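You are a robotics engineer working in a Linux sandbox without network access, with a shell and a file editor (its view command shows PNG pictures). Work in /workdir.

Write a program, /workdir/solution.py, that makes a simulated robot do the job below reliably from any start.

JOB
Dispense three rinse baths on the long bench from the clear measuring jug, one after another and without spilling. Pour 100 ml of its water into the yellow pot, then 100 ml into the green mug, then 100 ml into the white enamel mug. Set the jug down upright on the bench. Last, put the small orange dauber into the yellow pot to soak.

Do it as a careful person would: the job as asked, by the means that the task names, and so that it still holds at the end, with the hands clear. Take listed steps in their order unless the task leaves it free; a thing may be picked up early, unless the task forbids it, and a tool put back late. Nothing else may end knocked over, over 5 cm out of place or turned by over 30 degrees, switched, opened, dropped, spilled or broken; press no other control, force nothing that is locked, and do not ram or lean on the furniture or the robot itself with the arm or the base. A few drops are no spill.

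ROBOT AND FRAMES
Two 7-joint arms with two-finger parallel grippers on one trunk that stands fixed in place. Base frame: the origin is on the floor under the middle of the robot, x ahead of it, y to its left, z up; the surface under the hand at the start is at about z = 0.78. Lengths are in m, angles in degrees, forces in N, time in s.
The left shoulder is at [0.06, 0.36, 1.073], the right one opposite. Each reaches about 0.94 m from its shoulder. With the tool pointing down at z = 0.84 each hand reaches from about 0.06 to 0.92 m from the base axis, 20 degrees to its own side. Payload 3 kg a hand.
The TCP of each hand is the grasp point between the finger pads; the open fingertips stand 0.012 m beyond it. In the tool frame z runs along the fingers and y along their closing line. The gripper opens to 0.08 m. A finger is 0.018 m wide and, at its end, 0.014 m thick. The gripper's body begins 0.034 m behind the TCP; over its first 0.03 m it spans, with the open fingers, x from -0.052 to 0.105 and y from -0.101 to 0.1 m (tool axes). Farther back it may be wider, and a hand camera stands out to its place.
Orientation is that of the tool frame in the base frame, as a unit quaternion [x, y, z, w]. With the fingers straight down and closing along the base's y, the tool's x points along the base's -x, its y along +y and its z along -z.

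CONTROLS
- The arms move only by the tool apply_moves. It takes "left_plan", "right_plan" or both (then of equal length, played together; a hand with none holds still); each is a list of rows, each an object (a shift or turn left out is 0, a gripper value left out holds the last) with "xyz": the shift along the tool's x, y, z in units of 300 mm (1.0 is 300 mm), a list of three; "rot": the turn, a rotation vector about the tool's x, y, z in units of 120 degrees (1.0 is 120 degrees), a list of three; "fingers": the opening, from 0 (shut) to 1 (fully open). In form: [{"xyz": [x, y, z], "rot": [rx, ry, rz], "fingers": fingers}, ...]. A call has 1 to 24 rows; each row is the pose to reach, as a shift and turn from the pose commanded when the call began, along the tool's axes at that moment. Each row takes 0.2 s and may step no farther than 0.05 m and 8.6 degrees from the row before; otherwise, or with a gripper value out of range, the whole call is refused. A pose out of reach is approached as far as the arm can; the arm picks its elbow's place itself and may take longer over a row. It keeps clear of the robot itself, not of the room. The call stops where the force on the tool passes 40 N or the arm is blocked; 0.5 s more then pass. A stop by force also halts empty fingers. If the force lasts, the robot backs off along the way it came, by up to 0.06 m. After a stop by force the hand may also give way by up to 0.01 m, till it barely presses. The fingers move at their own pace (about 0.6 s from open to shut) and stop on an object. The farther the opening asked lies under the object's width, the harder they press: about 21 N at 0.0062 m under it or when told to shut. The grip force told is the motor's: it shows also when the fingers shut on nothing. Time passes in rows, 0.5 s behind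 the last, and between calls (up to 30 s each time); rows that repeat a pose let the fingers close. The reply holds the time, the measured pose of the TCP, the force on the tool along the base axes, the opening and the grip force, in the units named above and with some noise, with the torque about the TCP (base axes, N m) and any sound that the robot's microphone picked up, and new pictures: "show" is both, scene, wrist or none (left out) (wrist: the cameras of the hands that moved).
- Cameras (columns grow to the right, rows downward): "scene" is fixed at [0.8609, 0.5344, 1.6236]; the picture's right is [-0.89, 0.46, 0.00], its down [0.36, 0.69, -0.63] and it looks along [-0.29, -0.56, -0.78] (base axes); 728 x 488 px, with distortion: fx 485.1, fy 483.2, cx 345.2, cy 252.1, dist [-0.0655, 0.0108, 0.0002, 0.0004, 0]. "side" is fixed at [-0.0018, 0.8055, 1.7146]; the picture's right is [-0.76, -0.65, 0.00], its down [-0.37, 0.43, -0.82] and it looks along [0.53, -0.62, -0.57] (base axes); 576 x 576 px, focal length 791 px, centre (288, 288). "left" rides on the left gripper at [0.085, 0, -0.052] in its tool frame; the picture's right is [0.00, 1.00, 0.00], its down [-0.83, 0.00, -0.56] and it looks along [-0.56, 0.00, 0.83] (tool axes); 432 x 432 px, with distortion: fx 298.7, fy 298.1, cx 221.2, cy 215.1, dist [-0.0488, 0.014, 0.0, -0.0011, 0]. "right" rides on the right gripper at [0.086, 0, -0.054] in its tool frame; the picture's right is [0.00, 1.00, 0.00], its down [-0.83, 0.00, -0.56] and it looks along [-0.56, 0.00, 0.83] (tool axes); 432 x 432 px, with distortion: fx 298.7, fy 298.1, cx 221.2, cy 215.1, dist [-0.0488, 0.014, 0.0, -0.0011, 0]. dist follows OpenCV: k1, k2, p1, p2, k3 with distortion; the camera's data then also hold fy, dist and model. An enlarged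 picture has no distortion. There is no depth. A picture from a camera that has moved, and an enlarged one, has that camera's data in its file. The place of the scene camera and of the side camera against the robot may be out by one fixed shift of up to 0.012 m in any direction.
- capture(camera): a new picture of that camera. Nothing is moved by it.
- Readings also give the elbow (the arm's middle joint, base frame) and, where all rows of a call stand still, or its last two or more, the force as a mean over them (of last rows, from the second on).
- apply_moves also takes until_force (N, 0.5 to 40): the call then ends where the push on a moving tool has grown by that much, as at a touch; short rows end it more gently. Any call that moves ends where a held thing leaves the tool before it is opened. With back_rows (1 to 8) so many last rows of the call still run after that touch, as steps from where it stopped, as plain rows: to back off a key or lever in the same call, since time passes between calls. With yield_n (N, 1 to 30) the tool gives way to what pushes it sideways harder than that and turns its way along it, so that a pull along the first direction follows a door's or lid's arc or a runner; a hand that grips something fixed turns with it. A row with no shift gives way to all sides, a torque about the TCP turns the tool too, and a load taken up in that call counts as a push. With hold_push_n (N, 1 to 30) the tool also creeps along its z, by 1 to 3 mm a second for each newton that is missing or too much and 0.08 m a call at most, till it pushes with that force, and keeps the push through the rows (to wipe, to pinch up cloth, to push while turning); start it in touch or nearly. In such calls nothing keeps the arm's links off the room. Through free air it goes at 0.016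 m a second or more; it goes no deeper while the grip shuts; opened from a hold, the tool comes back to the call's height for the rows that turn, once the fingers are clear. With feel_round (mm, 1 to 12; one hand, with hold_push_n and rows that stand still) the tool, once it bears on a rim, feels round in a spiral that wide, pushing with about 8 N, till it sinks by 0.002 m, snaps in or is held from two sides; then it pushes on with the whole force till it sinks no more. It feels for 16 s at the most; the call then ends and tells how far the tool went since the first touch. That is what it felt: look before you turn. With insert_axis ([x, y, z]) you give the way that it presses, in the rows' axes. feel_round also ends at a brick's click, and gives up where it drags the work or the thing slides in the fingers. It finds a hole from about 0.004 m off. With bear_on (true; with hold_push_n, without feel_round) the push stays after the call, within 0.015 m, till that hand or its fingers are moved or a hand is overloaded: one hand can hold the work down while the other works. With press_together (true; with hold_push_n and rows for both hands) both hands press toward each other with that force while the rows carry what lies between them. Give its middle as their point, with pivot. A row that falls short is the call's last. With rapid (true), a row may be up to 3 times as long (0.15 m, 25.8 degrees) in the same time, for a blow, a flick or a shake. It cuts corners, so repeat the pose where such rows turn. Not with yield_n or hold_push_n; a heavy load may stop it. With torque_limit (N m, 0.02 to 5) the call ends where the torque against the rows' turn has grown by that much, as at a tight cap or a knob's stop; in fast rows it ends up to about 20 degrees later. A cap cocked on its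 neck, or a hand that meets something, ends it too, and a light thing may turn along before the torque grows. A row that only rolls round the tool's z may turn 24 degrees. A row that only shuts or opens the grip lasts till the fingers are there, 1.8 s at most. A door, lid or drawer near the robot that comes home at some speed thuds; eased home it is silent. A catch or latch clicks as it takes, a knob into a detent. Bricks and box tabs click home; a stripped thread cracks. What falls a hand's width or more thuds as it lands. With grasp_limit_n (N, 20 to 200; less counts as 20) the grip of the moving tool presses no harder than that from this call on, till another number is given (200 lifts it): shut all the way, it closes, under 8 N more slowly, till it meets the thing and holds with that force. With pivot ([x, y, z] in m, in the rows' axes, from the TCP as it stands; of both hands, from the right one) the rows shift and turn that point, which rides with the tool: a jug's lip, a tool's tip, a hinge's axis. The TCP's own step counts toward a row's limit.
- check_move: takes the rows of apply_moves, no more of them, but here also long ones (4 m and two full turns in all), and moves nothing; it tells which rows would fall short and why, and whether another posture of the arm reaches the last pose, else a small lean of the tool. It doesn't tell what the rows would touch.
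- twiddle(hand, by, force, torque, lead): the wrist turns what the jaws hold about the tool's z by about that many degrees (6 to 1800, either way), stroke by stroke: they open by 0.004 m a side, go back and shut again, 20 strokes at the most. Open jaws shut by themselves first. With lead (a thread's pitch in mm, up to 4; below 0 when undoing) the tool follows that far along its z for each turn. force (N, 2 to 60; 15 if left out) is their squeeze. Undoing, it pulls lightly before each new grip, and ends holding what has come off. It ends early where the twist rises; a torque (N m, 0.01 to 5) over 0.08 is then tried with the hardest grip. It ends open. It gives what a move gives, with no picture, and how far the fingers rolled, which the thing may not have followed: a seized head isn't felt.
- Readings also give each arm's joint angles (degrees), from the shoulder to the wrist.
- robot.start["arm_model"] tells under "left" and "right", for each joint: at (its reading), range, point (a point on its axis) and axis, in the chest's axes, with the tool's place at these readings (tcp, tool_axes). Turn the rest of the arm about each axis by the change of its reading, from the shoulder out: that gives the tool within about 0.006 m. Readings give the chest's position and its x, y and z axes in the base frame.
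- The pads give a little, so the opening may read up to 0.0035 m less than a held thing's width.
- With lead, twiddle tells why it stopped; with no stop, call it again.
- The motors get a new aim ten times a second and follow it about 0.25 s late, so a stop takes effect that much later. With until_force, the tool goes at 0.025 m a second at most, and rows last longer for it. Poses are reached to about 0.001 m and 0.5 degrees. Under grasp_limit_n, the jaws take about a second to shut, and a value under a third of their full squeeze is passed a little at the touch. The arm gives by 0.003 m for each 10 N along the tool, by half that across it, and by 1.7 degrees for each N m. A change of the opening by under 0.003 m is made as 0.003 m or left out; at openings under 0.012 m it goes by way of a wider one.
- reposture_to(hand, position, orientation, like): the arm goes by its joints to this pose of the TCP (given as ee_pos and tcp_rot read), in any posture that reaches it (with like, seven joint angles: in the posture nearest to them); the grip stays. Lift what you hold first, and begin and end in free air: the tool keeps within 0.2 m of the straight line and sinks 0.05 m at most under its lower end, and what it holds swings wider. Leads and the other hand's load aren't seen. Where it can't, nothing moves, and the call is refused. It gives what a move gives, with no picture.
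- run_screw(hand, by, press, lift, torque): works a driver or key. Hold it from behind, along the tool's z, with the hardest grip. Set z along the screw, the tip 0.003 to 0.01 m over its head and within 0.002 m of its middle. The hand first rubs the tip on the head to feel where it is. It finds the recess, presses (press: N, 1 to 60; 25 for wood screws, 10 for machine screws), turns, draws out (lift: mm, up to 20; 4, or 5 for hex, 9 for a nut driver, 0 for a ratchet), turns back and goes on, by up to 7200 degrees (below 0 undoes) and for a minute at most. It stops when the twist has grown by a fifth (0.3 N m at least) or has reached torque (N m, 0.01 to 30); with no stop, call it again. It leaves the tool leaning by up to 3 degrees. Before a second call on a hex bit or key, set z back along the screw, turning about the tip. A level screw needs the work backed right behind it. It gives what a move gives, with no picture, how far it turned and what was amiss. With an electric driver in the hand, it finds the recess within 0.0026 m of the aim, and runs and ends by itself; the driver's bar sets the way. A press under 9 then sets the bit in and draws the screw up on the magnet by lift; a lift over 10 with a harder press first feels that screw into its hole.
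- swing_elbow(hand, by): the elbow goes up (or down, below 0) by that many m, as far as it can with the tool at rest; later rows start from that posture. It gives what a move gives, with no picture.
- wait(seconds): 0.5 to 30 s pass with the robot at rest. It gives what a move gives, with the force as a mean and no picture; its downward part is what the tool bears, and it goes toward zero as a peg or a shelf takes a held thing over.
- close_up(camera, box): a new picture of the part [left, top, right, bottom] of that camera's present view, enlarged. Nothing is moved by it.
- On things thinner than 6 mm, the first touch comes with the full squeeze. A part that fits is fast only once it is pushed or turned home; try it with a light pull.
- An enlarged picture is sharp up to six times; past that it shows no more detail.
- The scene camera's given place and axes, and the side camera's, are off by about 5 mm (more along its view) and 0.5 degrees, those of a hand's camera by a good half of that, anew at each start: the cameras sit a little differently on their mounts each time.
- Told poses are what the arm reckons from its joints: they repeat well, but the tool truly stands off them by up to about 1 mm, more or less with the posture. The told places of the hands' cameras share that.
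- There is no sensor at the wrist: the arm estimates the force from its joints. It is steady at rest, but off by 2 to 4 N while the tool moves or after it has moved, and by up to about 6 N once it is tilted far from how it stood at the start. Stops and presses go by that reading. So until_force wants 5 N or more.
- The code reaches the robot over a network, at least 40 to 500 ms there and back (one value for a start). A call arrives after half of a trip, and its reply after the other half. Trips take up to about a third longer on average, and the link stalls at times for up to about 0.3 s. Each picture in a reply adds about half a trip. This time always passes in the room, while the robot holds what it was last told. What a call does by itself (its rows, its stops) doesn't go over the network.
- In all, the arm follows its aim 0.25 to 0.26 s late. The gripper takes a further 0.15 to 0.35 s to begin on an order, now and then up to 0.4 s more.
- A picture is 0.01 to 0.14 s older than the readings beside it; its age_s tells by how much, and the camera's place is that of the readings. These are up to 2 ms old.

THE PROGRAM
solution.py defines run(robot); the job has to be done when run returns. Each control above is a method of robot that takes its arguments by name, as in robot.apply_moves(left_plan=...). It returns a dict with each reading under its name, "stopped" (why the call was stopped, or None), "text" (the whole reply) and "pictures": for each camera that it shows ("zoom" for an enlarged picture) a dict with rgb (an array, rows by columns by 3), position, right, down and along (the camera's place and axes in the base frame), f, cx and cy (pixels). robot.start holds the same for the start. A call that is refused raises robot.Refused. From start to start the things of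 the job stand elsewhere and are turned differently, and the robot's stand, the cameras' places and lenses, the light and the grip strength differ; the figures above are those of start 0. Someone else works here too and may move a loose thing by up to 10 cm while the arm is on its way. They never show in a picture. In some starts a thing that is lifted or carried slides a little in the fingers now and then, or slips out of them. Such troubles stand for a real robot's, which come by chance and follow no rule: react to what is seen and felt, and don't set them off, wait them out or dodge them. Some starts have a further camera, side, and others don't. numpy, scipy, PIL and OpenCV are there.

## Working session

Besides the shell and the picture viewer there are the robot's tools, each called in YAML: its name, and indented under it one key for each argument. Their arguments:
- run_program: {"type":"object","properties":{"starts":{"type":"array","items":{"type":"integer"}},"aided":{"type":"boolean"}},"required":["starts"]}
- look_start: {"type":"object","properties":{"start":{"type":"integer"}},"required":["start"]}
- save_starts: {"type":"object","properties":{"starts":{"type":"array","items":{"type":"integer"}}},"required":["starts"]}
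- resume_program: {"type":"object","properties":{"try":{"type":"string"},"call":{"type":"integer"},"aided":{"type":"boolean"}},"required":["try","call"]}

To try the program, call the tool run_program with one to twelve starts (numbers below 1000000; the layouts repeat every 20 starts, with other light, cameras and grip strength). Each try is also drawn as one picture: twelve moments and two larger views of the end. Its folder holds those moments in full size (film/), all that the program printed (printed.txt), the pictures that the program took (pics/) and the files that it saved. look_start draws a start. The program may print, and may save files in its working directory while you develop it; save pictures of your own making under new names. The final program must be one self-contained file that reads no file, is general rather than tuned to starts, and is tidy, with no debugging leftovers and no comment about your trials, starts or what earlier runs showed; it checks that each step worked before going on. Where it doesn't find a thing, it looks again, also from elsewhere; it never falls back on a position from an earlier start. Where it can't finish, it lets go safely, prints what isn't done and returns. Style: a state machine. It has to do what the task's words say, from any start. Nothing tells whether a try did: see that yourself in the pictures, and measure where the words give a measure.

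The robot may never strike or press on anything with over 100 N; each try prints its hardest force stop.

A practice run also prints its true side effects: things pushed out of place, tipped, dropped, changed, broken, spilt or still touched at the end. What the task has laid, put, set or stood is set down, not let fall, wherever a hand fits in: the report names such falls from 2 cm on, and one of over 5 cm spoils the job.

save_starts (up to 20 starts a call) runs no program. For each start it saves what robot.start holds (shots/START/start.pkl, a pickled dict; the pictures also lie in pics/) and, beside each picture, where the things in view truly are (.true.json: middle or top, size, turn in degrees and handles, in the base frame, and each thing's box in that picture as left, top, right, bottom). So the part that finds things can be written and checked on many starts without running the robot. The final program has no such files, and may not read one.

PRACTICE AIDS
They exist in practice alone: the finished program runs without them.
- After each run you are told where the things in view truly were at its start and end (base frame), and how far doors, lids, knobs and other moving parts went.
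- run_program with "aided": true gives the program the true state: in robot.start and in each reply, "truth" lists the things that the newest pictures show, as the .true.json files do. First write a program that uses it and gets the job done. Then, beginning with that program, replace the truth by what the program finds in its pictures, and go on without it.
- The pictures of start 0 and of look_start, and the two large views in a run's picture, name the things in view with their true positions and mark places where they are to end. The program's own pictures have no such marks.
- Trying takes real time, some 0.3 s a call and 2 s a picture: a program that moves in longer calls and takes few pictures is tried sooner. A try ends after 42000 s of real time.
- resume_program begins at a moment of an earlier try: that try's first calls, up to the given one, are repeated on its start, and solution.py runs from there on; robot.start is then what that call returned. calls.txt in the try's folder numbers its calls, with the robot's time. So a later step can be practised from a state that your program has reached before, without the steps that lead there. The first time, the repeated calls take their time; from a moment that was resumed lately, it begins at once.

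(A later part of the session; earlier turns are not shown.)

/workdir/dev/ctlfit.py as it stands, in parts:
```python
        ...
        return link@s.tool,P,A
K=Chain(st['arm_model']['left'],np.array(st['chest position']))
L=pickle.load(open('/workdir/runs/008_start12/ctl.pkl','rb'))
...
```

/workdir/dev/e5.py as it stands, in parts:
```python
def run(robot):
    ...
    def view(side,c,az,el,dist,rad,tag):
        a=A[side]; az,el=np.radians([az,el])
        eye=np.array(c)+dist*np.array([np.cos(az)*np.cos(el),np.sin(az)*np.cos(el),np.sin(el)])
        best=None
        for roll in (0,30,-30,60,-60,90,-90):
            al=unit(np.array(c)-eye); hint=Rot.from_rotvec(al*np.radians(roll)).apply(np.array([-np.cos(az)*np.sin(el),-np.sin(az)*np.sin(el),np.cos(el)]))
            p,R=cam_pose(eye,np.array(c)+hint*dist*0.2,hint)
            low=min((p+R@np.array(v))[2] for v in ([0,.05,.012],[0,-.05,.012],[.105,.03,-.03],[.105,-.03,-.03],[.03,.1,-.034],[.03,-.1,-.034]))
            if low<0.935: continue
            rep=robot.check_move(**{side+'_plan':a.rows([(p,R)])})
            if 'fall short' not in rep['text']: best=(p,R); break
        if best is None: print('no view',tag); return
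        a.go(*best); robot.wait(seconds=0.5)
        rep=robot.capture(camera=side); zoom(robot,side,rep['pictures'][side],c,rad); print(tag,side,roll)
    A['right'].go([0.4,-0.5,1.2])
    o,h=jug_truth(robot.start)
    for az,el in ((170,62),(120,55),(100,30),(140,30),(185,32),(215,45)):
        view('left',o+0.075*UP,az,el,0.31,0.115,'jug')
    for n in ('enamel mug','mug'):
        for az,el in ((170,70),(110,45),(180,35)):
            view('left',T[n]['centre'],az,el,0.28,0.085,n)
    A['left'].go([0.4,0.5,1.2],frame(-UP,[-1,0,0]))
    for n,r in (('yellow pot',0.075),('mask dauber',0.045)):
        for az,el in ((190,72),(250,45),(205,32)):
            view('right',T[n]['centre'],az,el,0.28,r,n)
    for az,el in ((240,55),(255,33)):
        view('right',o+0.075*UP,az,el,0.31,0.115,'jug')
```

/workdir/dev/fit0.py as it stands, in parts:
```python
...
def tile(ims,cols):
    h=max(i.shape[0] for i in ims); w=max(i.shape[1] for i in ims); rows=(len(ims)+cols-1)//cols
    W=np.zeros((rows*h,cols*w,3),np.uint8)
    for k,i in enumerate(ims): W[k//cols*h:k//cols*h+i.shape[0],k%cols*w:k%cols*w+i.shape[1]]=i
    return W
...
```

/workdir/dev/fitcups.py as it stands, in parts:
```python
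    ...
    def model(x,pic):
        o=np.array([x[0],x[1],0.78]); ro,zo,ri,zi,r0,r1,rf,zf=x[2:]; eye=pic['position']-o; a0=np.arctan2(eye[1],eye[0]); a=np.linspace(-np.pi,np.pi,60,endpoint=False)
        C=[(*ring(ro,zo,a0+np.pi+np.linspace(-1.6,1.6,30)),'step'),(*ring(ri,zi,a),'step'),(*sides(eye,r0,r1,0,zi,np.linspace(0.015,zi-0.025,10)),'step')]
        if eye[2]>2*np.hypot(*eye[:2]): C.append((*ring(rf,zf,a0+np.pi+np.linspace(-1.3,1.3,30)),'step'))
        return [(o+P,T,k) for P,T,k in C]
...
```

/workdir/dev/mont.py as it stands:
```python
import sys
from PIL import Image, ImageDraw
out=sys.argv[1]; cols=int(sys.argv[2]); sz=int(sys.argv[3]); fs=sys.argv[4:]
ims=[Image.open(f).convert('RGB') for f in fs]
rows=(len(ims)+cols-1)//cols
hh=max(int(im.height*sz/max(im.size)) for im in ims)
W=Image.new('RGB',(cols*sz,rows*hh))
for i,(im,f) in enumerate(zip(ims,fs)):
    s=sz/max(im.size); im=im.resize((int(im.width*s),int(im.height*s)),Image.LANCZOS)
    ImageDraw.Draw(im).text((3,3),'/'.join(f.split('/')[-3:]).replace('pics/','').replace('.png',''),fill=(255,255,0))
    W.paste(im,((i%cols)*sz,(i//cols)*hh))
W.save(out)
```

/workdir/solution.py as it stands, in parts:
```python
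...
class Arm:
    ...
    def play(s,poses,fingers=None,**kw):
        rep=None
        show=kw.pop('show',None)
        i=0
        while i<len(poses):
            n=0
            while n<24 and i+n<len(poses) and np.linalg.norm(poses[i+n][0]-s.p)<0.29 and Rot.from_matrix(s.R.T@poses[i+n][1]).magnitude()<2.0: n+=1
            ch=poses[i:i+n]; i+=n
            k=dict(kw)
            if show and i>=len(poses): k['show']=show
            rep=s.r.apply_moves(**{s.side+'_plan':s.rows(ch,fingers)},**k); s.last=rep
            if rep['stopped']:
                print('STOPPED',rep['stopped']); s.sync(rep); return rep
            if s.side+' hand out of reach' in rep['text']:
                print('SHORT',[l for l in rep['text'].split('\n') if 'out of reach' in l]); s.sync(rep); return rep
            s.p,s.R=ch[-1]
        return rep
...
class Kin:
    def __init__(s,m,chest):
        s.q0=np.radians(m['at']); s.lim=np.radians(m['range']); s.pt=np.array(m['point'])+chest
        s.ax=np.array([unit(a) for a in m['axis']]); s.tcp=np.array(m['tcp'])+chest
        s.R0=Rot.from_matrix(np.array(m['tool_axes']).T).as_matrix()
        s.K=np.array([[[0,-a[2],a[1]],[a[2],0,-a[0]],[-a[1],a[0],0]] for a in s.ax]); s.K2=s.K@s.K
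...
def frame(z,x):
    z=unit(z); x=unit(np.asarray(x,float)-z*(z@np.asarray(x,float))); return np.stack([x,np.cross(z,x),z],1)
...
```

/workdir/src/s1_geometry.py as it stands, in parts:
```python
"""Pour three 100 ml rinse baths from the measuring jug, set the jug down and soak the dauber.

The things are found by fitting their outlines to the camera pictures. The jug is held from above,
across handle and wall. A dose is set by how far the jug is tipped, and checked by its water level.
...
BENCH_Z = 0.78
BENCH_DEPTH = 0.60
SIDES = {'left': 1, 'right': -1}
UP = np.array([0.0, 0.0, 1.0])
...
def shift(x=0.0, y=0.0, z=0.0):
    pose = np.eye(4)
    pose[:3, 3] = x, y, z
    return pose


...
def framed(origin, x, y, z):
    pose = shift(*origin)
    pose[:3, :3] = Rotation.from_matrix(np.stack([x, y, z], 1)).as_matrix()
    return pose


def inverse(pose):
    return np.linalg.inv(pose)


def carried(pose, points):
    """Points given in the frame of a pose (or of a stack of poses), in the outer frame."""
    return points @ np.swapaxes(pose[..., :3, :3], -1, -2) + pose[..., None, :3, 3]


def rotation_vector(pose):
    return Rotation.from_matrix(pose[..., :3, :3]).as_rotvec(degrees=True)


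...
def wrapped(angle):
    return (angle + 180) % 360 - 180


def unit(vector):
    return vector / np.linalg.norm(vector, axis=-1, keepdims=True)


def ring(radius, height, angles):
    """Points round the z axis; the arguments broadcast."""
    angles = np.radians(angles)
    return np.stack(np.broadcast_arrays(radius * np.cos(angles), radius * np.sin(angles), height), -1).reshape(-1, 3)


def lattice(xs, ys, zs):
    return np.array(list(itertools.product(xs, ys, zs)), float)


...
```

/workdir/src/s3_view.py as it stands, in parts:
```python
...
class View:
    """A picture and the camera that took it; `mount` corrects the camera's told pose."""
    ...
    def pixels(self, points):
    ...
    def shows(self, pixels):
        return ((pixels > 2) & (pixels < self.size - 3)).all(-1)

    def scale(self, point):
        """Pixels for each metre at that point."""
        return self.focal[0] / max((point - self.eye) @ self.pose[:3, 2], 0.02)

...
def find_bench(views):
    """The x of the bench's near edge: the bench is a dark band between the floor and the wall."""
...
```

View /workdir/dev/m.png

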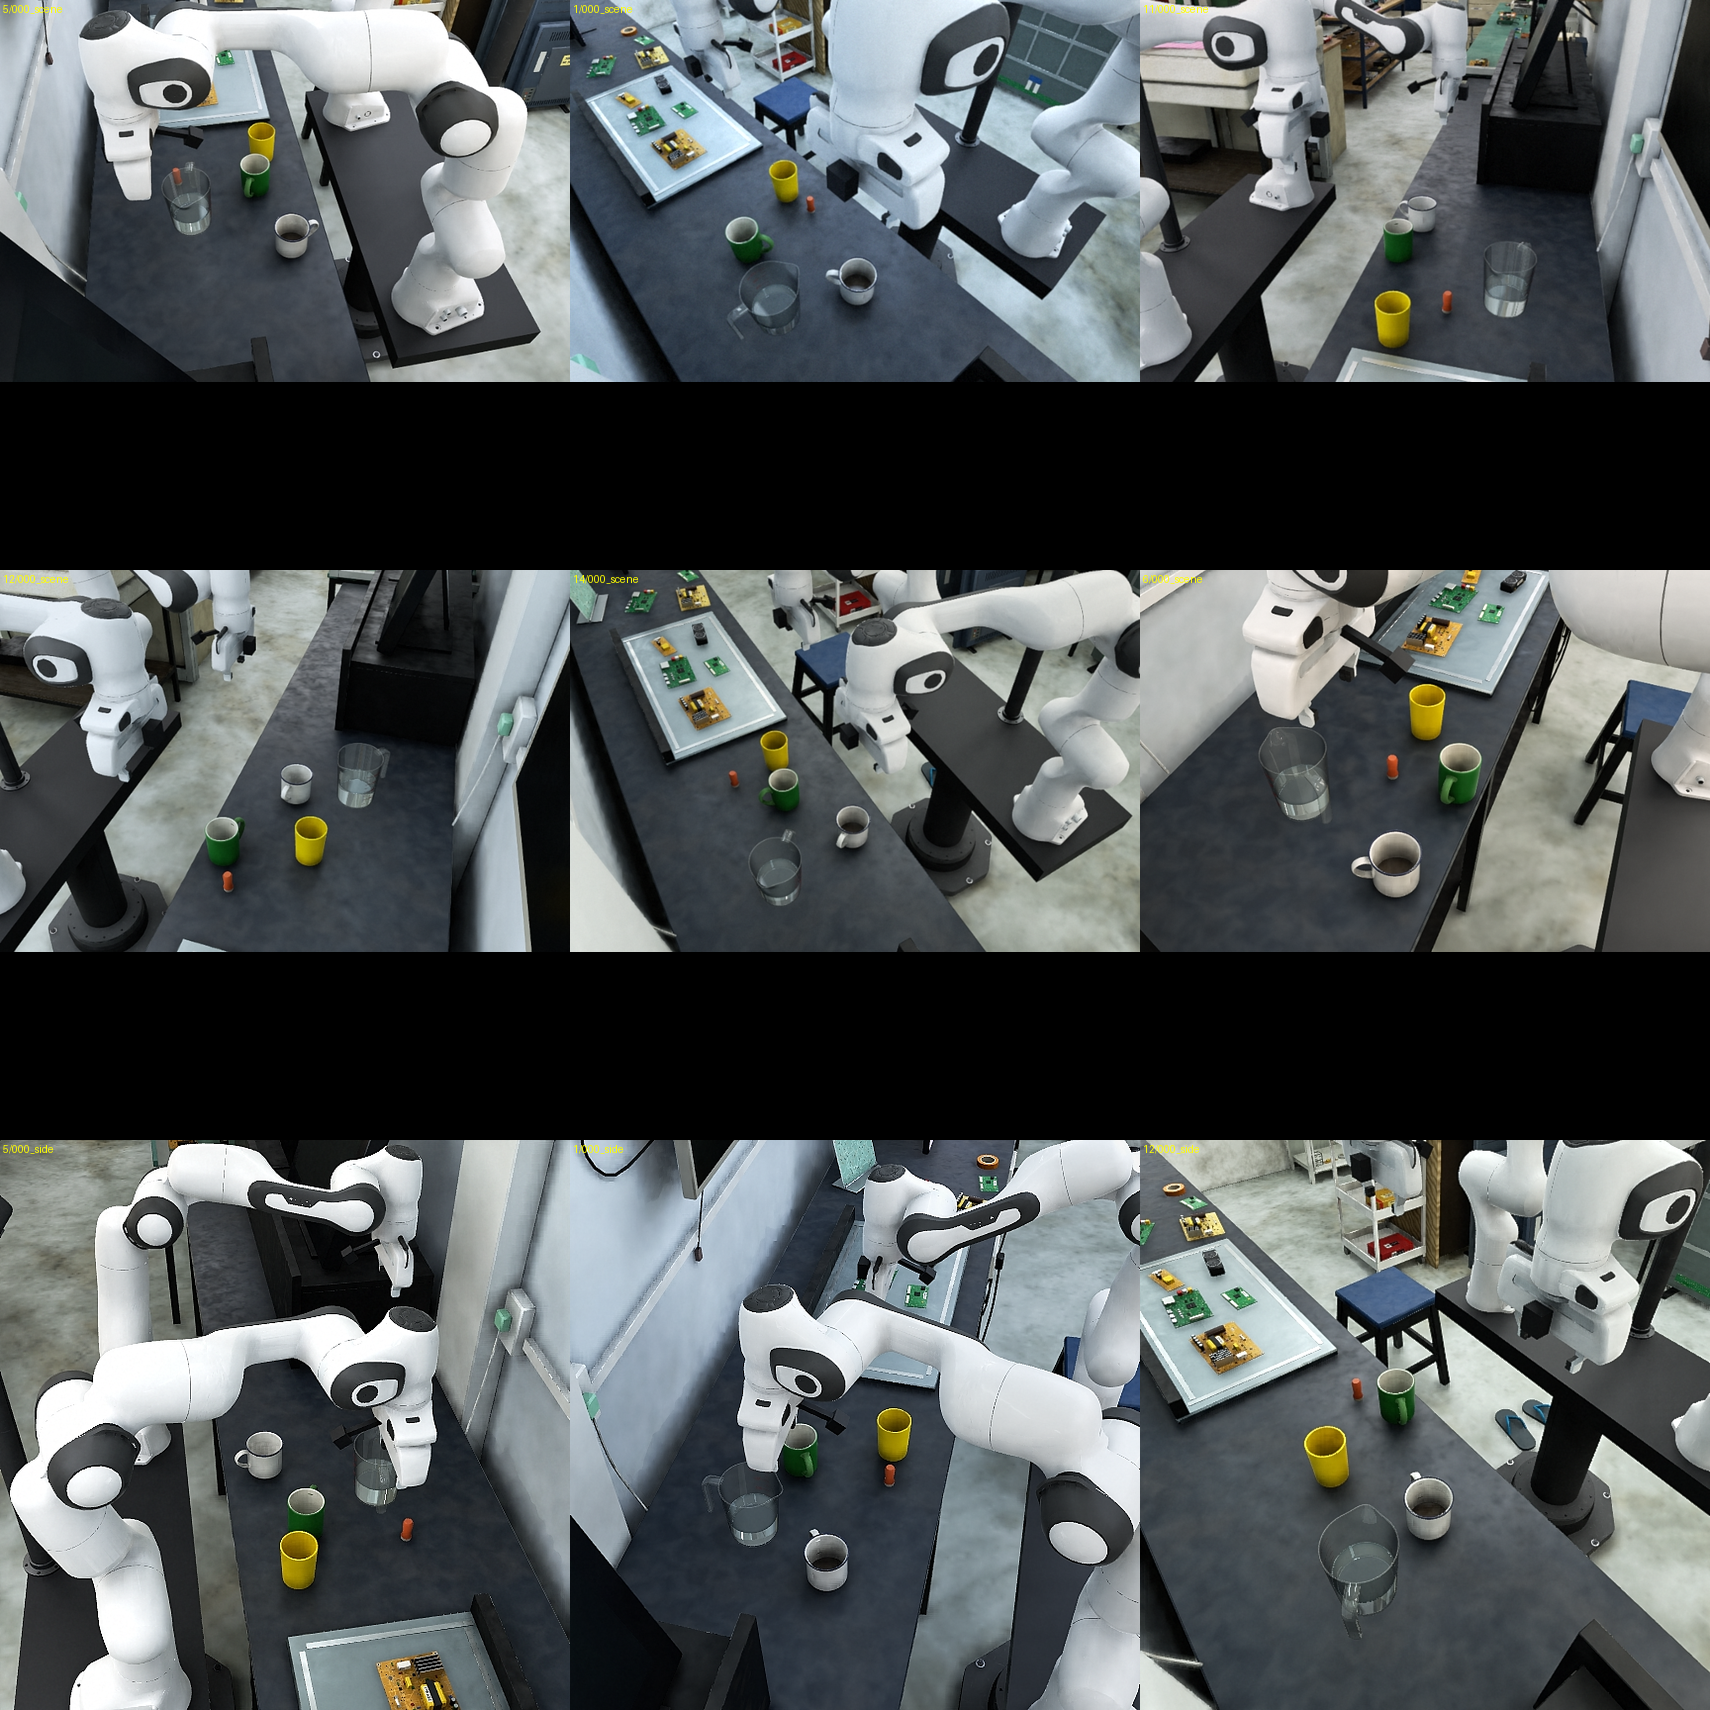

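```bash
cd /workdir; cat > src/s2_shapes.py <<'E'
from s1_geometry import *  # BUILD-DROP


# ---------------------------------------------------------------- the things and the hand

@dataclass(frozen=True)
class Cup:
    name: str
    height: float
    rim: float          # outer radius at the top
    mouth: float        # inner radius at the top
    foot: float         # outer radius at the bench
    seam: tuple         # radius and height of the line round the top where its shade changes
    handle: float       # how far the handle stands out from the axis


POT = Cup('yellow pot', 0.100, 0.0380, 0.0350, 0.0334, (0.0350, 0.1000), 0.0)
MUG = Cup('green mug', 0.095, 0.0399, 0.0365, 0.0380, (0.0384, 0.0944), 0.080)
ENAMEL = Cup('enamel mug', 0.080, 0.0450, 0.0400, 0.0408, (0.0416, 0.0765), 0.076)
CUPS = (POT, MUG, ENAMEL)
JUG, DAUBER = 'jug', 'dauber'

# The jug's frame lies in the middle of its bottom, with x toward the spout.
JUG_HEIGHT, JUG_FLOOR, JUG_RIM = 0.145, 0.004, 0.0585
SPOUT_OUT, SPOUT_WIDTH, SPOUT_FOOT = 0.0115, 12.3, 0.115
HANDLE_X = -0.0945
LIP = np.array([JUG_RIM + SPOUT_OUT, 0.0, JUG_HEIGHT])


def jug_outer(height):
    return 0.0498 + 0.065 * height


def jug_inner(height):
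    return 0.0481 + 0.0637 * height


def spout(height, angles):
    """How far the spout bulges from the wall."""
    rise = np.clip((height - SPOUT_FOOT) / (JUG_HEIGHT - SPOUT_FOOT), 0, 1)
    return SPOUT_OUT * rise * np.exp(-0.5 * (wrapped(angles) / SPOUT_WIDTH) ** 2)


def jug_hull():
    """Points on the outside of the jug, closest along the side that it pours from."""
    def wall(heights, angles):
        return ring(jug_outer(heights[:, None]) + spout(heights[:, None], angles), heights[:, None], angles)
    return np.vstack([wall(np.linspace(0, JUG_HEIGHT, 5), np.arange(20, 341, 20)),
                      wall(np.linspace(0, JUG_HEIGHT, 19), np.zeros(1)),
                      lattice([HANDLE_X - 0.006], [-0.01, 0.01], [0.03, 0.08, 0.135])])


JUG_HULL = jug_hull()

# The dauber's frame lies in the middle of its foot; the profile gives radius and height.
DAUBER_PROFILE = np.array([[0.0105, 0.0], [0.0115, 0.007], [0.009, 0.018], [0.0105, 0.046], [0.0075, 0.053]])
DAUBER_HULL = ring(DAUBER_PROFILE[:, :1], DAUBER_PROFILE[:, 1:], np.arange(0, 360, 30))

MAX_OPENING = 0.08


def hand_hull(opening=MAX_OPENING):
    """Points on the outside of the fingers, the palm and what is mounted on it, in the tool frame."""
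    depths = np.arange(0.012, -0.033, -0.002)
    backs = opening / 2 + np.interp(-depths, [0.005, 0.02], [0.0132, 0.024])
    fingers = [[x, sign * y, z] for y, z in zip(backs, depths) for sign in (1, -1) for x in (-0.009, 0.009)]
    across = np.linspace(-0.1, 0.1, 11)
    return np.vstack([fingers, lattice([-0.015, 0.015], across, [-0.033]),
                      lattice([-0.03, 0.03], across, [-0.045, -0.09]),
                      lattice([-0.055], [-0.02, 0.02], [-0.042, -0.083]),
                      lattice([0.073, 0.112], [-0.025, 0.025], [-0.042, -0.085])])


HAND_HULL = hand_hull()


# ---------------------------------------------------------------- what must not be touched

class Room:
    """The furniture as boxes, and the things that stand on the bench as upright cylinders."""

    def __init__(self, bench_edge):
        self.edge = bench_edge
        self.middle = bench_edge + 0.2
        self.things = {}
        wall = bench_edge + BENCH_DEPTH
        self.boxes = np.array([
            [[wall - 0.04, -2, 0], [3, 2, 3]],                        # the wall with its ducts
            [[wall - 0.14, -2, 1.2], [3, 2, 3]],                      # the screen on the wall
            [[bench_edge + 0.16, 0.44, 0], [3, 2, 3]],                # the equipment on the left
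            [[bench_edge, -2, 0], [3, -0.31, BENCH_Z + 0.04]],        # the tray on the right
            [[-1, -2, 0], [0.18, 2, 1.0]]])                           # the robot's own mount

    def cylinders(self, without=()):
        """x, y, radius and top of each."""
        rows = []
        for thing, pose in self.things.items():
            if thing in without:
                continue
            if thing == JUG:
                parts = [(0, 0, 0.06, JUG_HEIGHT), (0.055, 0, 0.017, JUG_HEIGHT), (-0.083, 0, 0.021, JUG_HEIGHT)]
            elif thing == DAUBER:
                parts = [(0, z, 0.013, 0.012 + 0.042 * pose[2, 2] + pose[2, 3] - BENCH_Z) for z in (0.01, 0.043)]
            else:
                parts = [(0, 0, thing.rim, thing.height)]
                parts += [(x, 0, 0.012, thing.height - 0.004) for x in np.arange(thing.handle - 0.012, 0.04, -0.015)]
            rows += [(*(pose @ [x, 0, z, 1])[:2], radius, BENCH_Z + top) for x, z, radius, top in parts]
        return rows

    def gap(self, points, without=()):
        """How far each point stays from the furniture and the things (the bench top aside)."""
        x, y, z = np.moveaxis(points.astype(np.float32), -1, 0)
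        gap = np.full(x.shape, np.inf, np.float32)
        for low, high in self.boxes.tolist():
            outside = [np.maximum(a - value, value - b) for value, a, b in zip((x, y, z), low, high)]
            gap = np.minimum(gap, np.maximum(np.maximum(outside[0], outside[1]), outside[2]))
        for cx, cy, radius, top in self.cylinders(without):
            gap = np.minimum(gap, np.maximum(np.hypot(x - cx, y - cy) - radius, z - top))
        return gap

    def lift(self, points, margin):
        """How far each set of points has to rise to clear the bench and the things by the margin."""
        x, y, z = np.moveaxis(points, -1, 0)
        floor = np.full(z.shape, BENCH_Z + 0.01)
        for cx, cy, radius, top in self.cylinders():
            floor = np.where(np.hypot(x - cx, y - cy) < radius + margin, np.maximum(floor, top), floor)
        return (floor + margin - z).max(-1)
E
cat > src/s5_arm.py <<'E'
from s2_shapes import *  # BUILD-DROP


# ---------------------------------------------------------------- the arms

ROW_SHIFT, ROW_TURN, MAX_ROWS = 0.3, 120, 24       # the units of a row, and the rows in a call
LINK_RADIUS = 0.08


class Stopped(Exception):
    """A move did not get to its end."""


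def sweep(start, goals, fractions, long_way=False):
    """Poses on the straight way from start to each goal, turning about the vertical one way or the other."""
    begin, ends = Rotation.from_matrix(start[:3, :3]), Rotation.from_matrix(goals[:, :3, :3])
    change = (ends * begin.inv()).as_quat()
    spin = wrapped(2 * np.degrees(np.arctan2(change[:, 2], change[:, 3])))
    lean = (begin.inv() * Rotation.from_rotvec(-spin[:, None] * UP, degrees=True) * ends).as_rotvec()
    spin = spin - np.copysign(360, spin) * long_way
    poses = np.tile(np.eye(4), (len(goals), len(fractions), 1, 1))
    for k, part in enumerate(fractions):
        spun = Rotation.from_rotvec(part * spin[:, None] * UP, degrees=True)
        poses[:, k, :3, :3] = (spun * begin * Rotation.from_rotvec(part * lean)).as_matrix()
        poses[:, k, :3, 3] = start[:3, 3] + part * (goals[:, :3, 3] - start[:3, 3])
    return poses


def eased(rows):
    """Fractions of a move, one for each row, that start and end gently."""
    return (1 - np.cos(np.linspace(0, np.pi, rows + 1)[1:])) / 2


class Chain:
    """The kinematics of one arm, for many postures at once."""

    def __init__(self, model, chest):
        self.zero = np.array(model['at'])
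        self.points = np.array(model['point']) + chest
        self.axes = unit(np.array(model['axis']))
        self.crossing = np.cross(np.eye(3), self.axes[:, None])
        self.tool = framed(np.array(model['tcp']) + chest, *np.array(model['tool_axes']))
        self.limits = np.array(model['range'], float)
        self.limits[3] = 26, 168        # the controller neither stretches nor folds the elbow further

    def forward(self, joints):
        """The tool's pose, and a point on each joint's axis with that axis."""
        link = np.tile(np.eye(4), (len(joints), 1, 1))
        points, axes = np.empty((2, len(joints), 7, 3))
        for i, angle in enumerate(np.radians(joints - self.zero).T[:, :, None, None]):
            points[:, i] = link[:, :3, :3] @ self.points[i] + link[:, :3, 3]
            axes[:, i] = link[:, :3, :3] @ self.axes[i]
            move = np.tile(np.eye(4), (len(joints), 1, 1))
            cross = self.crossing[i]
            move[:, :3, :3] += np.sin(angle) * cross + (1 - np.cos(angle)) * (cross @ cross)
            move[:, :3, 3] = self.points[i] - move[:, :3, :3] @ self.points[i]
            link = link @ move
        return link @ self.tool, points, axes

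    def follow(self, joints, paths):
        """Track paths by the least joint motion, as the arm does: postures, links and the worst miss."""
        joints = np.tile(joints, (len(paths), 1))
        postures, links, miss = [], [], np.zeros(len(paths))
        for goals in np.swapaxes(paths, 0, 1):
            for _ in range(4):
                tool, points, axes = self.forward(joints)
                twist = goals[:, :3, :3] @ np.swapaxes(tool[:, :3, :3], 1, 2)
                twist = (twist - np.swapaxes(twist, 1, 2))[:, [2, 0, 1], [1, 2, 0]] / 2
                error = np.hstack([goals[:, :3, 3] - tool[:, :3, 3], 0.3 * twist])
                effect = np.concatenate([np.cross(axes, tool[:, None, :3, 3] - points), 0.3 * axes], 2)
                step = effect @ np.linalg.solve(np.swapaxes(effect, 1, 2) @ effect + 2e-4 * np.eye(6), error[..., None])
                joints = joints + np.clip(np.degrees(step[..., 0]), -25, 25)
            miss = np.maximum(miss, np.linalg.norm(error, axis=1))
            postures.append(joints)
            links.append(np.stack([points[:, 3], (points[:, 3] + points[:, 5]) / 2, points[:, 5], points[:, 6]], 1))
        return np.stack(postures, 1), np.stack(links, 1), miss


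class Arm:
    """One arm. `pose` is where the tool has been told to be, `measured` where it says it is."""

    def __init__(self, robot, side, room):
        self.robot, self.side, self.room = robot, side, room
        self.chain = Chain(robot.start['arm_model'][side], np.array(robot.start['chest position']))
        self.shoulder = self.chain.points[0]
        self.read(robot.start)
        self.pose = self.measured

    def read(self, reply):
        self.measured = shift(*reply[f'{self.side}_ee_pos'])
        self.measured[:3, :3] = Rotation.from_quat(reply[f'{self.side}_tcp_rot']).as_matrix()
        self.joints = np.array(reply[f'{self.side}_joint angles'])
        self.opening = reply[f'{self.side}_opening']

    def plan(self, poses, **fingers):
        steps = inverse(self.pose) @ np.asarray(poses)
        return {f'{self.side}_plan': [
            dict(xyz=(step[:3, 3] / ROW_SHIFT).tolist(), rot=(rotation_vector(step) / ROW_TURN).tolist(), **fingers)
            for step in steps]}

    def play(self, poses, opening=None, **options):
        """Run through the poses, one a row."""
        fingers = {} if opening is None else {'fingers': float(np.clip(opening / MAX_OPENING, 0, 1))}
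        for first in range(0, len(poses), MAX_ROWS):
            part = poses[first:first + MAX_ROWS]
            reply = self.robot.apply_moves(**self.plan(part, **fingers), **options)
            self.read(reply)
            short = f'{self.side} hand out of reach' in reply['text']
            self.pose = self.measured if reply['stopped'] or short else part[-1]
            if reply['stopped'] or short:
                raise Stopped(reply['stopped'] or 'out of reach')

    def glide(self, goal, long_way=False, step=0.04, swing=7.5, **options):
        """Go straight to the goal, by no more than that step and swing in a row."""
        start = self.pose
        probe = sweep(start, goal[None], [0.01], long_way)[0, 0]
        rows = 50 * np.pi * max(np.linalg.norm(probe[:3, 3] - start[:3, 3]) / step,
                                np.linalg.norm(rotation_vector(inverse(start) @ probe)) / swing)
        calls = int(rows // MAX_ROWS) + 1
        for call in range(calls):
            fractions = (call + eased(int(rows / calls) + 1)) / calls
            self.play(sweep(start, goal[None], fractions, long_way)[0], **options)

    def set_fingers(self, opening):
        self.play([self.pose], opening)
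        self.rest(0.5)

    def rest(self, seconds):
        self.read(self.robot.wait(seconds=seconds))

    def rate(self, errands, load=None, without=(), margin=0.006):
        """Rate errands: rows of tool poses, each begun by a straight way from here to its first pose.

        Gives the cost of each (infinite where it cannot be done), whether its first turn goes the long
        way round, and its whole path. `load` holds points of a carried thing, in the tool frame.
        """
        ways = [sweep(self.pose, errands[:, 0], np.arange(1, 10) / 10, long_way) for long_way in (False, True)]
        paths = np.concatenate([np.concatenate([way, errands], 1) for way in ways])
        postures, links, miss = self.chain.follow(self.joints, paths)
        slack = np.minimum(postures - self.chain.limits[:, 0], self.chain.limits[:, 1] - postures)[:, 1:].min((1, 2))
        sound = (miss < 0.004) & (slack > 2)
        hull = HAND_HULL[::2] if load is None else np.vstack([HAND_HULL[::2], load])
        hull = np.vstack([hull, HAND_HULL[1::2]])
        gap = np.full(len(paths), -1.0)
        if sound.any():
            gap[sound] = np.minimum(self.room.gap(carried(paths[sound, 1:], hull), without).min((1, 2)),
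                                    self.room.gap(links[sound, 1:]).min((1, 2)) - LINK_RADIUS)
        travel = np.abs(np.diff(postures, axis=1)).max(2).sum(1)
        cost = travel / 300 + 3 * np.exp(-np.maximum(slack, 0) / 10) + 3 * np.exp(-np.maximum(gap, 0) / 0.01)
        cost = np.where(gap > margin, cost, np.inf).reshape(2, -1)
        long_way = cost.argmin(0)
        return cost.min(0), long_way.astype(bool), paths.reshape(2, *cost.shape[1:], -1, 4, 4)[long_way, range(len(errands))]

    def accepts(self, path):
        """Whether the robot itself finds that it can follow the path."""
        picks = np.unique(np.linspace(0, len(path) - 1, MAX_ROWS).round().astype(int))
        return 'fall short' not in self.robot.check_move(**self.plan(path[picks]))['text']

    def choose(self, errands, costs=0.0, **options):
        """The best errand that can be done: its index and the way round to it, or None."""
        ratings, long_way, paths = self.rate(np.asarray(errands), **options)
        ratings = ratings + costs
        for index in np.argsort(ratings)[:8]:
            if np.isfinite(ratings[index]) and self.accepts(paths[index]):
                return index, long_way[index]
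        return None
E
cat > dev/build.py <<'E'
import sys,glob
parts=sorted(glob.glob('/workdir/src/s[0-9]*.py'))
skip=[a[1:] for a in sys.argv[1:] if a.startswith('-')]
txt=''.join(''.join(l for l in open(p) if 'BUILD-DROP' not in l) for p in parts if not any(k in p for k in skip))
for f in sys.argv[1:]:
    if not f.startswith('-'): txt+='\n\n'+open(f).read()
open('/workdir/solution.py','w').write(txt); compile(txt,'solution.py','exec'); print(len(txt.split('\n')),'lines')
E
cat > dev/e7.py <<'E'
CAMERA=framed([0.0862,0,-0.0535],[0,1,0],[-0.8266,0,-0.5628],[-0.5628,0,0.8266])
def looking(eye,target,downward):
    along=unit(np.subtract(target,eye)); down=unit(downward-along*(along@downward))
    return framed(eye,np.cross(down,along),down,along)@inverse(CAMERA)
def run(robot):
    import time
    st=robot.start; room=Room(find_bench([View(st['pictures'][s],np.eye(4)) for s in SIDES])); print('edge',room.edge)
    A={s:Arm(robot,s,room) for s in SIDES}
    T={t['name']:t for t in st['truth']}
    def go(s,goal):
        a=A[s]; t=time.process_time(); c=a.choose([[goal]],margin=-1e-1); print(s,c,round(time.process_time()-t,2),a.rate(np.array([[goal]]))[0])
        if c is None: print(robot.check_move(**a.plan([goal]))['text'][:300]); return
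        a.glide(goal,c[1]); print(a.joints)
    def shoot(s,names):
        rep=robot.capture(camera=s); v=View(rep['pictures'][s],np.eye(4))
        for n,r in names:
            if n not in T: continue
            c=np.array(T[n]['centre']); uv=v.pixels(c); h=r*v.scale(c)
            if v.shows(uv): robot.close_up(camera=s,box=[int(x) for x in np.clip(np.r_[uv-h,uv+h],0,432)])
    for s,g in SIDES.items():
        eye=np.array([room.middle+0.02,0.17*g,1.35]); go(s,looking(eye,[room.middle+0.04,0.08*g,0.8],(A[s].shoulder-eye)*[1,1,0]))
    robot.wait(seconds=0.5)
    for s in SIDES: shoot(s,[('measuring jug',0.125),('mug',0.09)] if s=='left' else [('measuring jug',0.125),('enamel mug',0.09)])
    for s,g in SIDES.items():
        eye=np.array([min(0.3,room.edge-0.02),0.48*g,1.3]); go(s,looking(eye,[room.middle,0.02*g,0.82],UP))
    robot.wait(seconds=0.5)
    for s in SIDES: shoot(s,[('enamel mug',0.09)] if s=='right' else [('yellow pot',0.09)])
    print(robot.capture(camera='scene')['truth'])
E
python3 dev/build.py dev/e7.py
```

```text
480 lines
```

run_program:
  starts: [5,12]
  aided: true

```text
start 5: the program ran to its end; ended at 13 s after 19 calls; force stops 0; side effects: none; picture: runs/009_start5/film.png
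truly, at the start (base frame, m): measuring jug middle [0.59, 0.036, 0.852], turned -99.0 degrees; yellow pot middle [0.372, -0.16, 0.83], turned -143.0 degrees; mug middle [0.417, -0.024, 0.827], turned 64.0 degrees; enamel mug middle [0.335, 0.167, 0.82], turned -166.0 degrees; long bench top top [0.46, 0.05, 0.78], turned 180.0 degrees; mask dauber middle [0.623, -0.094, 0.807], turned -103.0 degrees; power board middle [0.54, -0.48, 0.813], turned -87.0 degrees
truly, at the end (base frame, m): measuring jug middle [0.59, 0.036, 0.852], turned -99.0 degrees; yellow pot middle [0.372, -0.16, 0.83], turned -143.0 degrees; mug middle [0.417, -0.024, 0.827], turned 64.0 degrees; enamel mug middle [0.335, 0.167, 0.82], turned -166.0 degrees; long bench top top [0.46, 0.05, 0.78], turned 180.0 degrees; mask dauber middle [0.623, -0.094, 0.807], turned -103.0 degrees
edge 0.2640000000000001
left None 0.01 [1.13245867]
left hand would fall short: row 1 (row 1: joint 7 at its end (1 is at the shoulder); short by 0.017 m and 12.0 degrees; another posture of the arm reaches the last pose)
right None 0.01 [0.83530469]
right hand would fall short: row 1 (row 1: joint 7 at its end (1 is at the shoulder); short by 0.01 m and 12.0 degrees; another posture of the arm reaches the last pose)
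left (np.int64(0), np.False_) 0.02 [inf]
[ 10.3 -62.7 -14.1 137.8  -1.5  97.8 -61.8]
right (np.int64(0), np.False_) 0.01 [0.3547816]
[ 17.2 -64.1 -16.7 137.5  -4.9  98.3 -56.7]
[{'name': 'measuring jug', 'centre': [0.59, 0.036, 0.852], 'size': [0.173, 0.12, 0.145], 'yaw': -99.0, 'tilt': 0, 'foot_top_z': [0.78, 0.925], 'handles': [[0.577, -0.043, 0.86]]}, {'name': 'yellow pot', 'centre': [0.372, -0.16, 0.83], 'size': [0.076, 0.074, 0.1], 'yaw': -143.0, 'tilt': 0, 'foot_top_z': [0.78, 0.88]}, {'name': 'mug', 'centre': [0.417, -0.024, 0.827], 'size': [0.116, 0.078, 0.095], 'yaw': 64.0, 'tilt': 0, 'foot_top_z': [0.78, 0.875], 'handles': [[0.441, 0.024, 0.835]]}, {'name': 'enamel mug', 'centre': [0.335, 0.167, 0.82], 'size': [0.118, 0.086, 0.08], 'yaw': -166.0, 'tilt': 0, 'foot_top_z': [0.78, 0.86], 'handles': [[0.279, 0.153, 0.831]]}, {'name': 'long bench top', 'top': [0.46, 0.05, 0.78], 'size': [0.36, 0.4], 'yaw': 180.0}, {'name': 'mask dauber', 'centre': [0.623, -0.094, 0.807], 'size': [0.024, 0.023, 0.054], 'yaw': -103.0, 'tilt': 0, 'foot_top_z': [0.78, 0.834]}]

start 12: the program ran to its end; ended at 12 s after 18 calls; force stops 0; side effects: none; picture: runs/009_start12/film.png
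truly, at the start (base frame, m): measuring jug middle [0.853, 0.205, 0.852], turned 49.0 degrees; yellow pot middle [0.77, -0.049, 0.83], turned 150.0 degrees; mug middle [0.575, -0.093, 0.827], turned 67.0 degrees; enamel mug middle [0.678, 0.139, 0.82], turned -104.0 degrees; long bench top top [0.71, 0.0, 0.78], turned 180.0 degrees; mask dauber middle [0.614, -0.201, 0.807], turned 77.0 degrees
truly, at the end (base frame, m): measuring jug middle [0.853, 0.205, 0.852], turned 49.0 degrees; yellow pot middle [0.77, -0.049, 0.83], turned 150.0 degrees; mug middle [0.575, -0.093, 0.827], turned 67.0 degrees; enamel mug middle [0.678, 0.139, 0.82], turned -104.0 degrees; long bench top top [0.71, 0.0, 0.78], turned 180.0 degrees; mask dauber middle [0.614, -0.201, 0.807], turned 77.0 degrees
edge 0.5160000000000003
left None 0.02 [0.84222535]
left hand would fall short: row 1 (row 1: joint 7 at its end (1 is at the shoulder); short by 0.031 m and 23.0 degrees; another posture of the arm reaches the last pose)
right None 0.01 [0.82443786]
right hand would fall short: row 1 (row 1: joint 7 at its end (1 is at the shoulder); short by 0.032 m and 22.0 degrees; another posture of the arm reaches the last pose)
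left (np.int64(0), np.False_) 0.02 [0.33648126]
[ 15.6 -53.6 -19.5 133.9  -2.8  85.3 -45.8]
right (np.int64(0), np.False_) 0.01 [0.29593552]
[ 12.9 -52.6 -18.1 133.6  -1.   85.5 -47.9]
[{'name': 'measuring jug', 'centre': [0.853, 0.205, 0.852], 'size': [0.173, 0.12, 0.145], 'yaw': 49.0, 'tilt': 0, 'foot_top_z': [0.78, 0.925], 'handles': [[0.906, 0.265, 0.86]]}, {'name': 'yellow pot', 'centre': [0.77, -0.049, 0.83], 'size': [0.076, 0.074, 0.1], 'yaw': 150.0, 'tilt': 0, 'foot_top_z': [0.78, 0.88]}, {'name': 'mug', 'centre': [0.575, -0.093, 0.827], 'size': [0.116, 0.078, 0.095], 'yaw': 67.0, 'tilt': 0, 'foot_top_z': [0.78, 0.875], 'handles': [[0.596, -0.043, 0.835]]}, {'name': 'enamel mug', 'centre': [0.678, 0.139, 0.82], 'size': [0.118, 0.086, 0.08], 'yaw': -104.0, 'tilt': 0, 'foot_top_z': [0.78, 0.86], 'handles': [[0.665, 0.084, 0.831]]}, {'name': 'long bench top', 'top': [0.71, 0.0, 0.78], 'size': [0.36, 0.4], 'yaw': 180.0}, {'name': 'mask dauber', 'centre': [0.614, -0.201, 0.807], 'size': [0.024, 0.023, 0.054], 'yaw': 77.0, 'tilt': 0, 'foot_top_z': [0.78, 0.834]}]
```

```bash
cd /workdir; python3 - <<'E'
import re
p='src/s5_arm.py'; s=open(p).read()
old=s[s.index("    def plan(self"):s.index("    def play(self")]
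new='''    def plan(self, poses, **fingers):
        rows, last = [], np.zeros(3)
        for step in inverse(self.pose) @ np.asarray(poses):
            vector = rotation_vector(step)
            if np.linalg.norm(vector - last) > 180:     # keep turning on past a half turn
                vector = vector - 360 * unit(vector)
            rows.append(dict(xyz=(step[:3, 3] / ROW_SHIFT).tolist(), rot=(vector / ROW_TURN).tolist(), **fingers))
            last = vector
        return {f'{self.side}_plan': rows}

'''
s=s.replace(old,new).replace("""        hull = HAND_HULL[::2] if load is None else np.vstack([HAND_HULL[::2], load])
        hull = np.vstack([hull, HAND_HULL[1::2]])
""","""        hull = HAND_HULL if load is None else np.vstack([HAND_HULL, load])
""")
open(p,'w').write(s)
p='src/s2_shapes.py'; s=open(p).read()
s=s.replace("""            [[bench_edge + 0.16, 0.44, 0], [3, 2, 3]],                # the equipment on the left
""","""            [[bench_edge + 0.17, 0.44, 0], [3, 2, 1.02]],             # the case on the left
            [[bench_edge + 0.26, 0.46, 0], [3, 2, 3]],                # the screen on that case
""")
open(p,'w').write(s)
p='dev/e7.py'; s=open(p).read()
s=s.replace("[min(0.3,room.edge-0.02),0.48*g,1.3]","[min(0.34,room.edge+0.04),0.52*g,1.28]").replace("    print(robot.capture(camera='scene')['truth'])\n","    robot.capture(camera='scene')\n")
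open(p,'w').write(s)
E
python3 dev/build.py dev/e7.py
```

```text
484 lines
```

run_program:
  starts: [5,12]
  aided: true

```text
start 5: the program ran to its end; ended at 41 s after 25 calls; force stops 0; side effects: none; picture: runs/010_start5/film.png
truly, at the start (base frame, m): measuring jug middle [0.59, 0.036, 0.852], turned -99.0 degrees; yellow pot middle [0.372, -0.16, 0.83], turned -143.0 degrees; mug middle [0.417, -0.024, 0.827], turned 64.0 degrees; enamel mug middle [0.335, 0.167, 0.82], turned -166.0 degrees; long bench top top [0.46, 0.05, 0.78], turned 180.0 degrees; mask dauber middle [0.623, -0.094, 0.807], turned -103.0 degrees; power board middle [0.54, -0.48, 0.813], turned -87.0 degrees
truly, at the end (base frame, m): measuring jug middle [0.59, 0.036, 0.852], turned -99.0 degrees; yellow pot middle [0.372, -0.16, 0.83], turned -143.0 degrees; mug middle [0.417, -0.024, 0.827], turned 64.0 degrees; enamel mug middle [0.335, 0.167, 0.82], turned -166.0 degrees; long bench top top [0.46, 0.05, 0.78], turned 180.0 degrees; mask dauber middle [0.623, -0.094, 0.807], turned -103.0 degrees
edge 0.2640000000000001
left (np.int64(0), np.True_) 0.01 [1.13245867]
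[  44.1  -46.   -16.3  146.2  -13.7   38.3 -165.2]
right (np.int64(0), np.True_) 0.01 [0.83530469]
[  51.2  -47.5  -21.7  145.5  -21.8   40.2 -159.2]
left (np.int64(0), np.False_) 0.01 [0.47813905]
[ -3.3 -50.5 -12.6 135.2   4.7  93.1 -83.7]
right (np.int64(0), np.False_) 0.02 [0.46231271]
[  5.5 -52.5 -17.4 135.3   0.5  92.7 -78. ]

start 12: the program ran to its end; ended at 41 s after 25 calls; force stops 0; side effects: none; picture: runs/010_start12/film.png
truly, at the start (base frame, m): measuring jug middle [0.853, 0.205, 0.852], turned 49.0 degrees; yellow pot middle [0.77, -0.049, 0.83], turned 150.0 degrees; mug middle [0.575, -0.093, 0.827], turned 67.0 degrees; enamel mug middle [0.678, 0.139, 0.82], turned -104.0 degrees; long bench top top [0.71, 0.0, 0.78], turned 180.0 degrees; mask dauber middle [0.614, -0.201, 0.807], turned 77.0 degrees
truly, at the end (base frame, m): measuring jug middle [0.853, 0.205, 0.852], turned 49.0 degrees; yellow pot middle [0.77, -0.049, 0.83], turned 150.0 degrees; mug middle [0.575, -0.093, 0.827], turned 67.0 degrees; enamel mug middle [0.678, 0.139, 0.82], turned -104.0 degrees; long bench top top [0.71, 0.0, 0.78], turned 180.0 degrees; mask dauber middle [0.614, -0.201, 0.807], turned 77.0 degrees
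edge 0.5160000000000003
left (np.int64(0), np.True_) 0.01 [0.84221916]
[  14.4   -0.8    1.7  107.1   10.7   35.  -183.1]
right (np.int64(0), np.True_) 0.01 [0.82443786]
[  14.7   -0.6    1.4  106.8   10.7   35.1 -183.3]
left (np.int64(0), np.False_) 0.01 [0.38192358]
[-10.7 -41.7  -8.9 131.5  12.6  83.6 -71.3]
right (np.int64(0), np.False_) 0.02 [0.38238289]
[-10.3 -41.7  -9.  131.4  12.4  83.3 -71.2]
```

```bash
cd /workdir; ls runs/010_start5/pics; python3 dev/mont.py dev/m.png 6 300 $(ls runs/010_start*/pics/*.png | grep -v 000_)
```

```text
000_left.json
000_left.png
000_right.json
000_right.png
000_scene.json
000_scene.png
000_side.json
000_side.png
012_left.json
012_left.png
013_zoom.json
013_zoom.png
014_zoom.json
014_zoom.png
015_right.json
015_right.png
016_zoom.json
016_zoom.png
017_zoom.json
017_zoom.png
027_left.json
027_left.png
028_zoom.json
028_zoom.png
030_right.json
030_right.png
031_zoom.json
031_zoom.png
032_scene.json
032_scene.png
```

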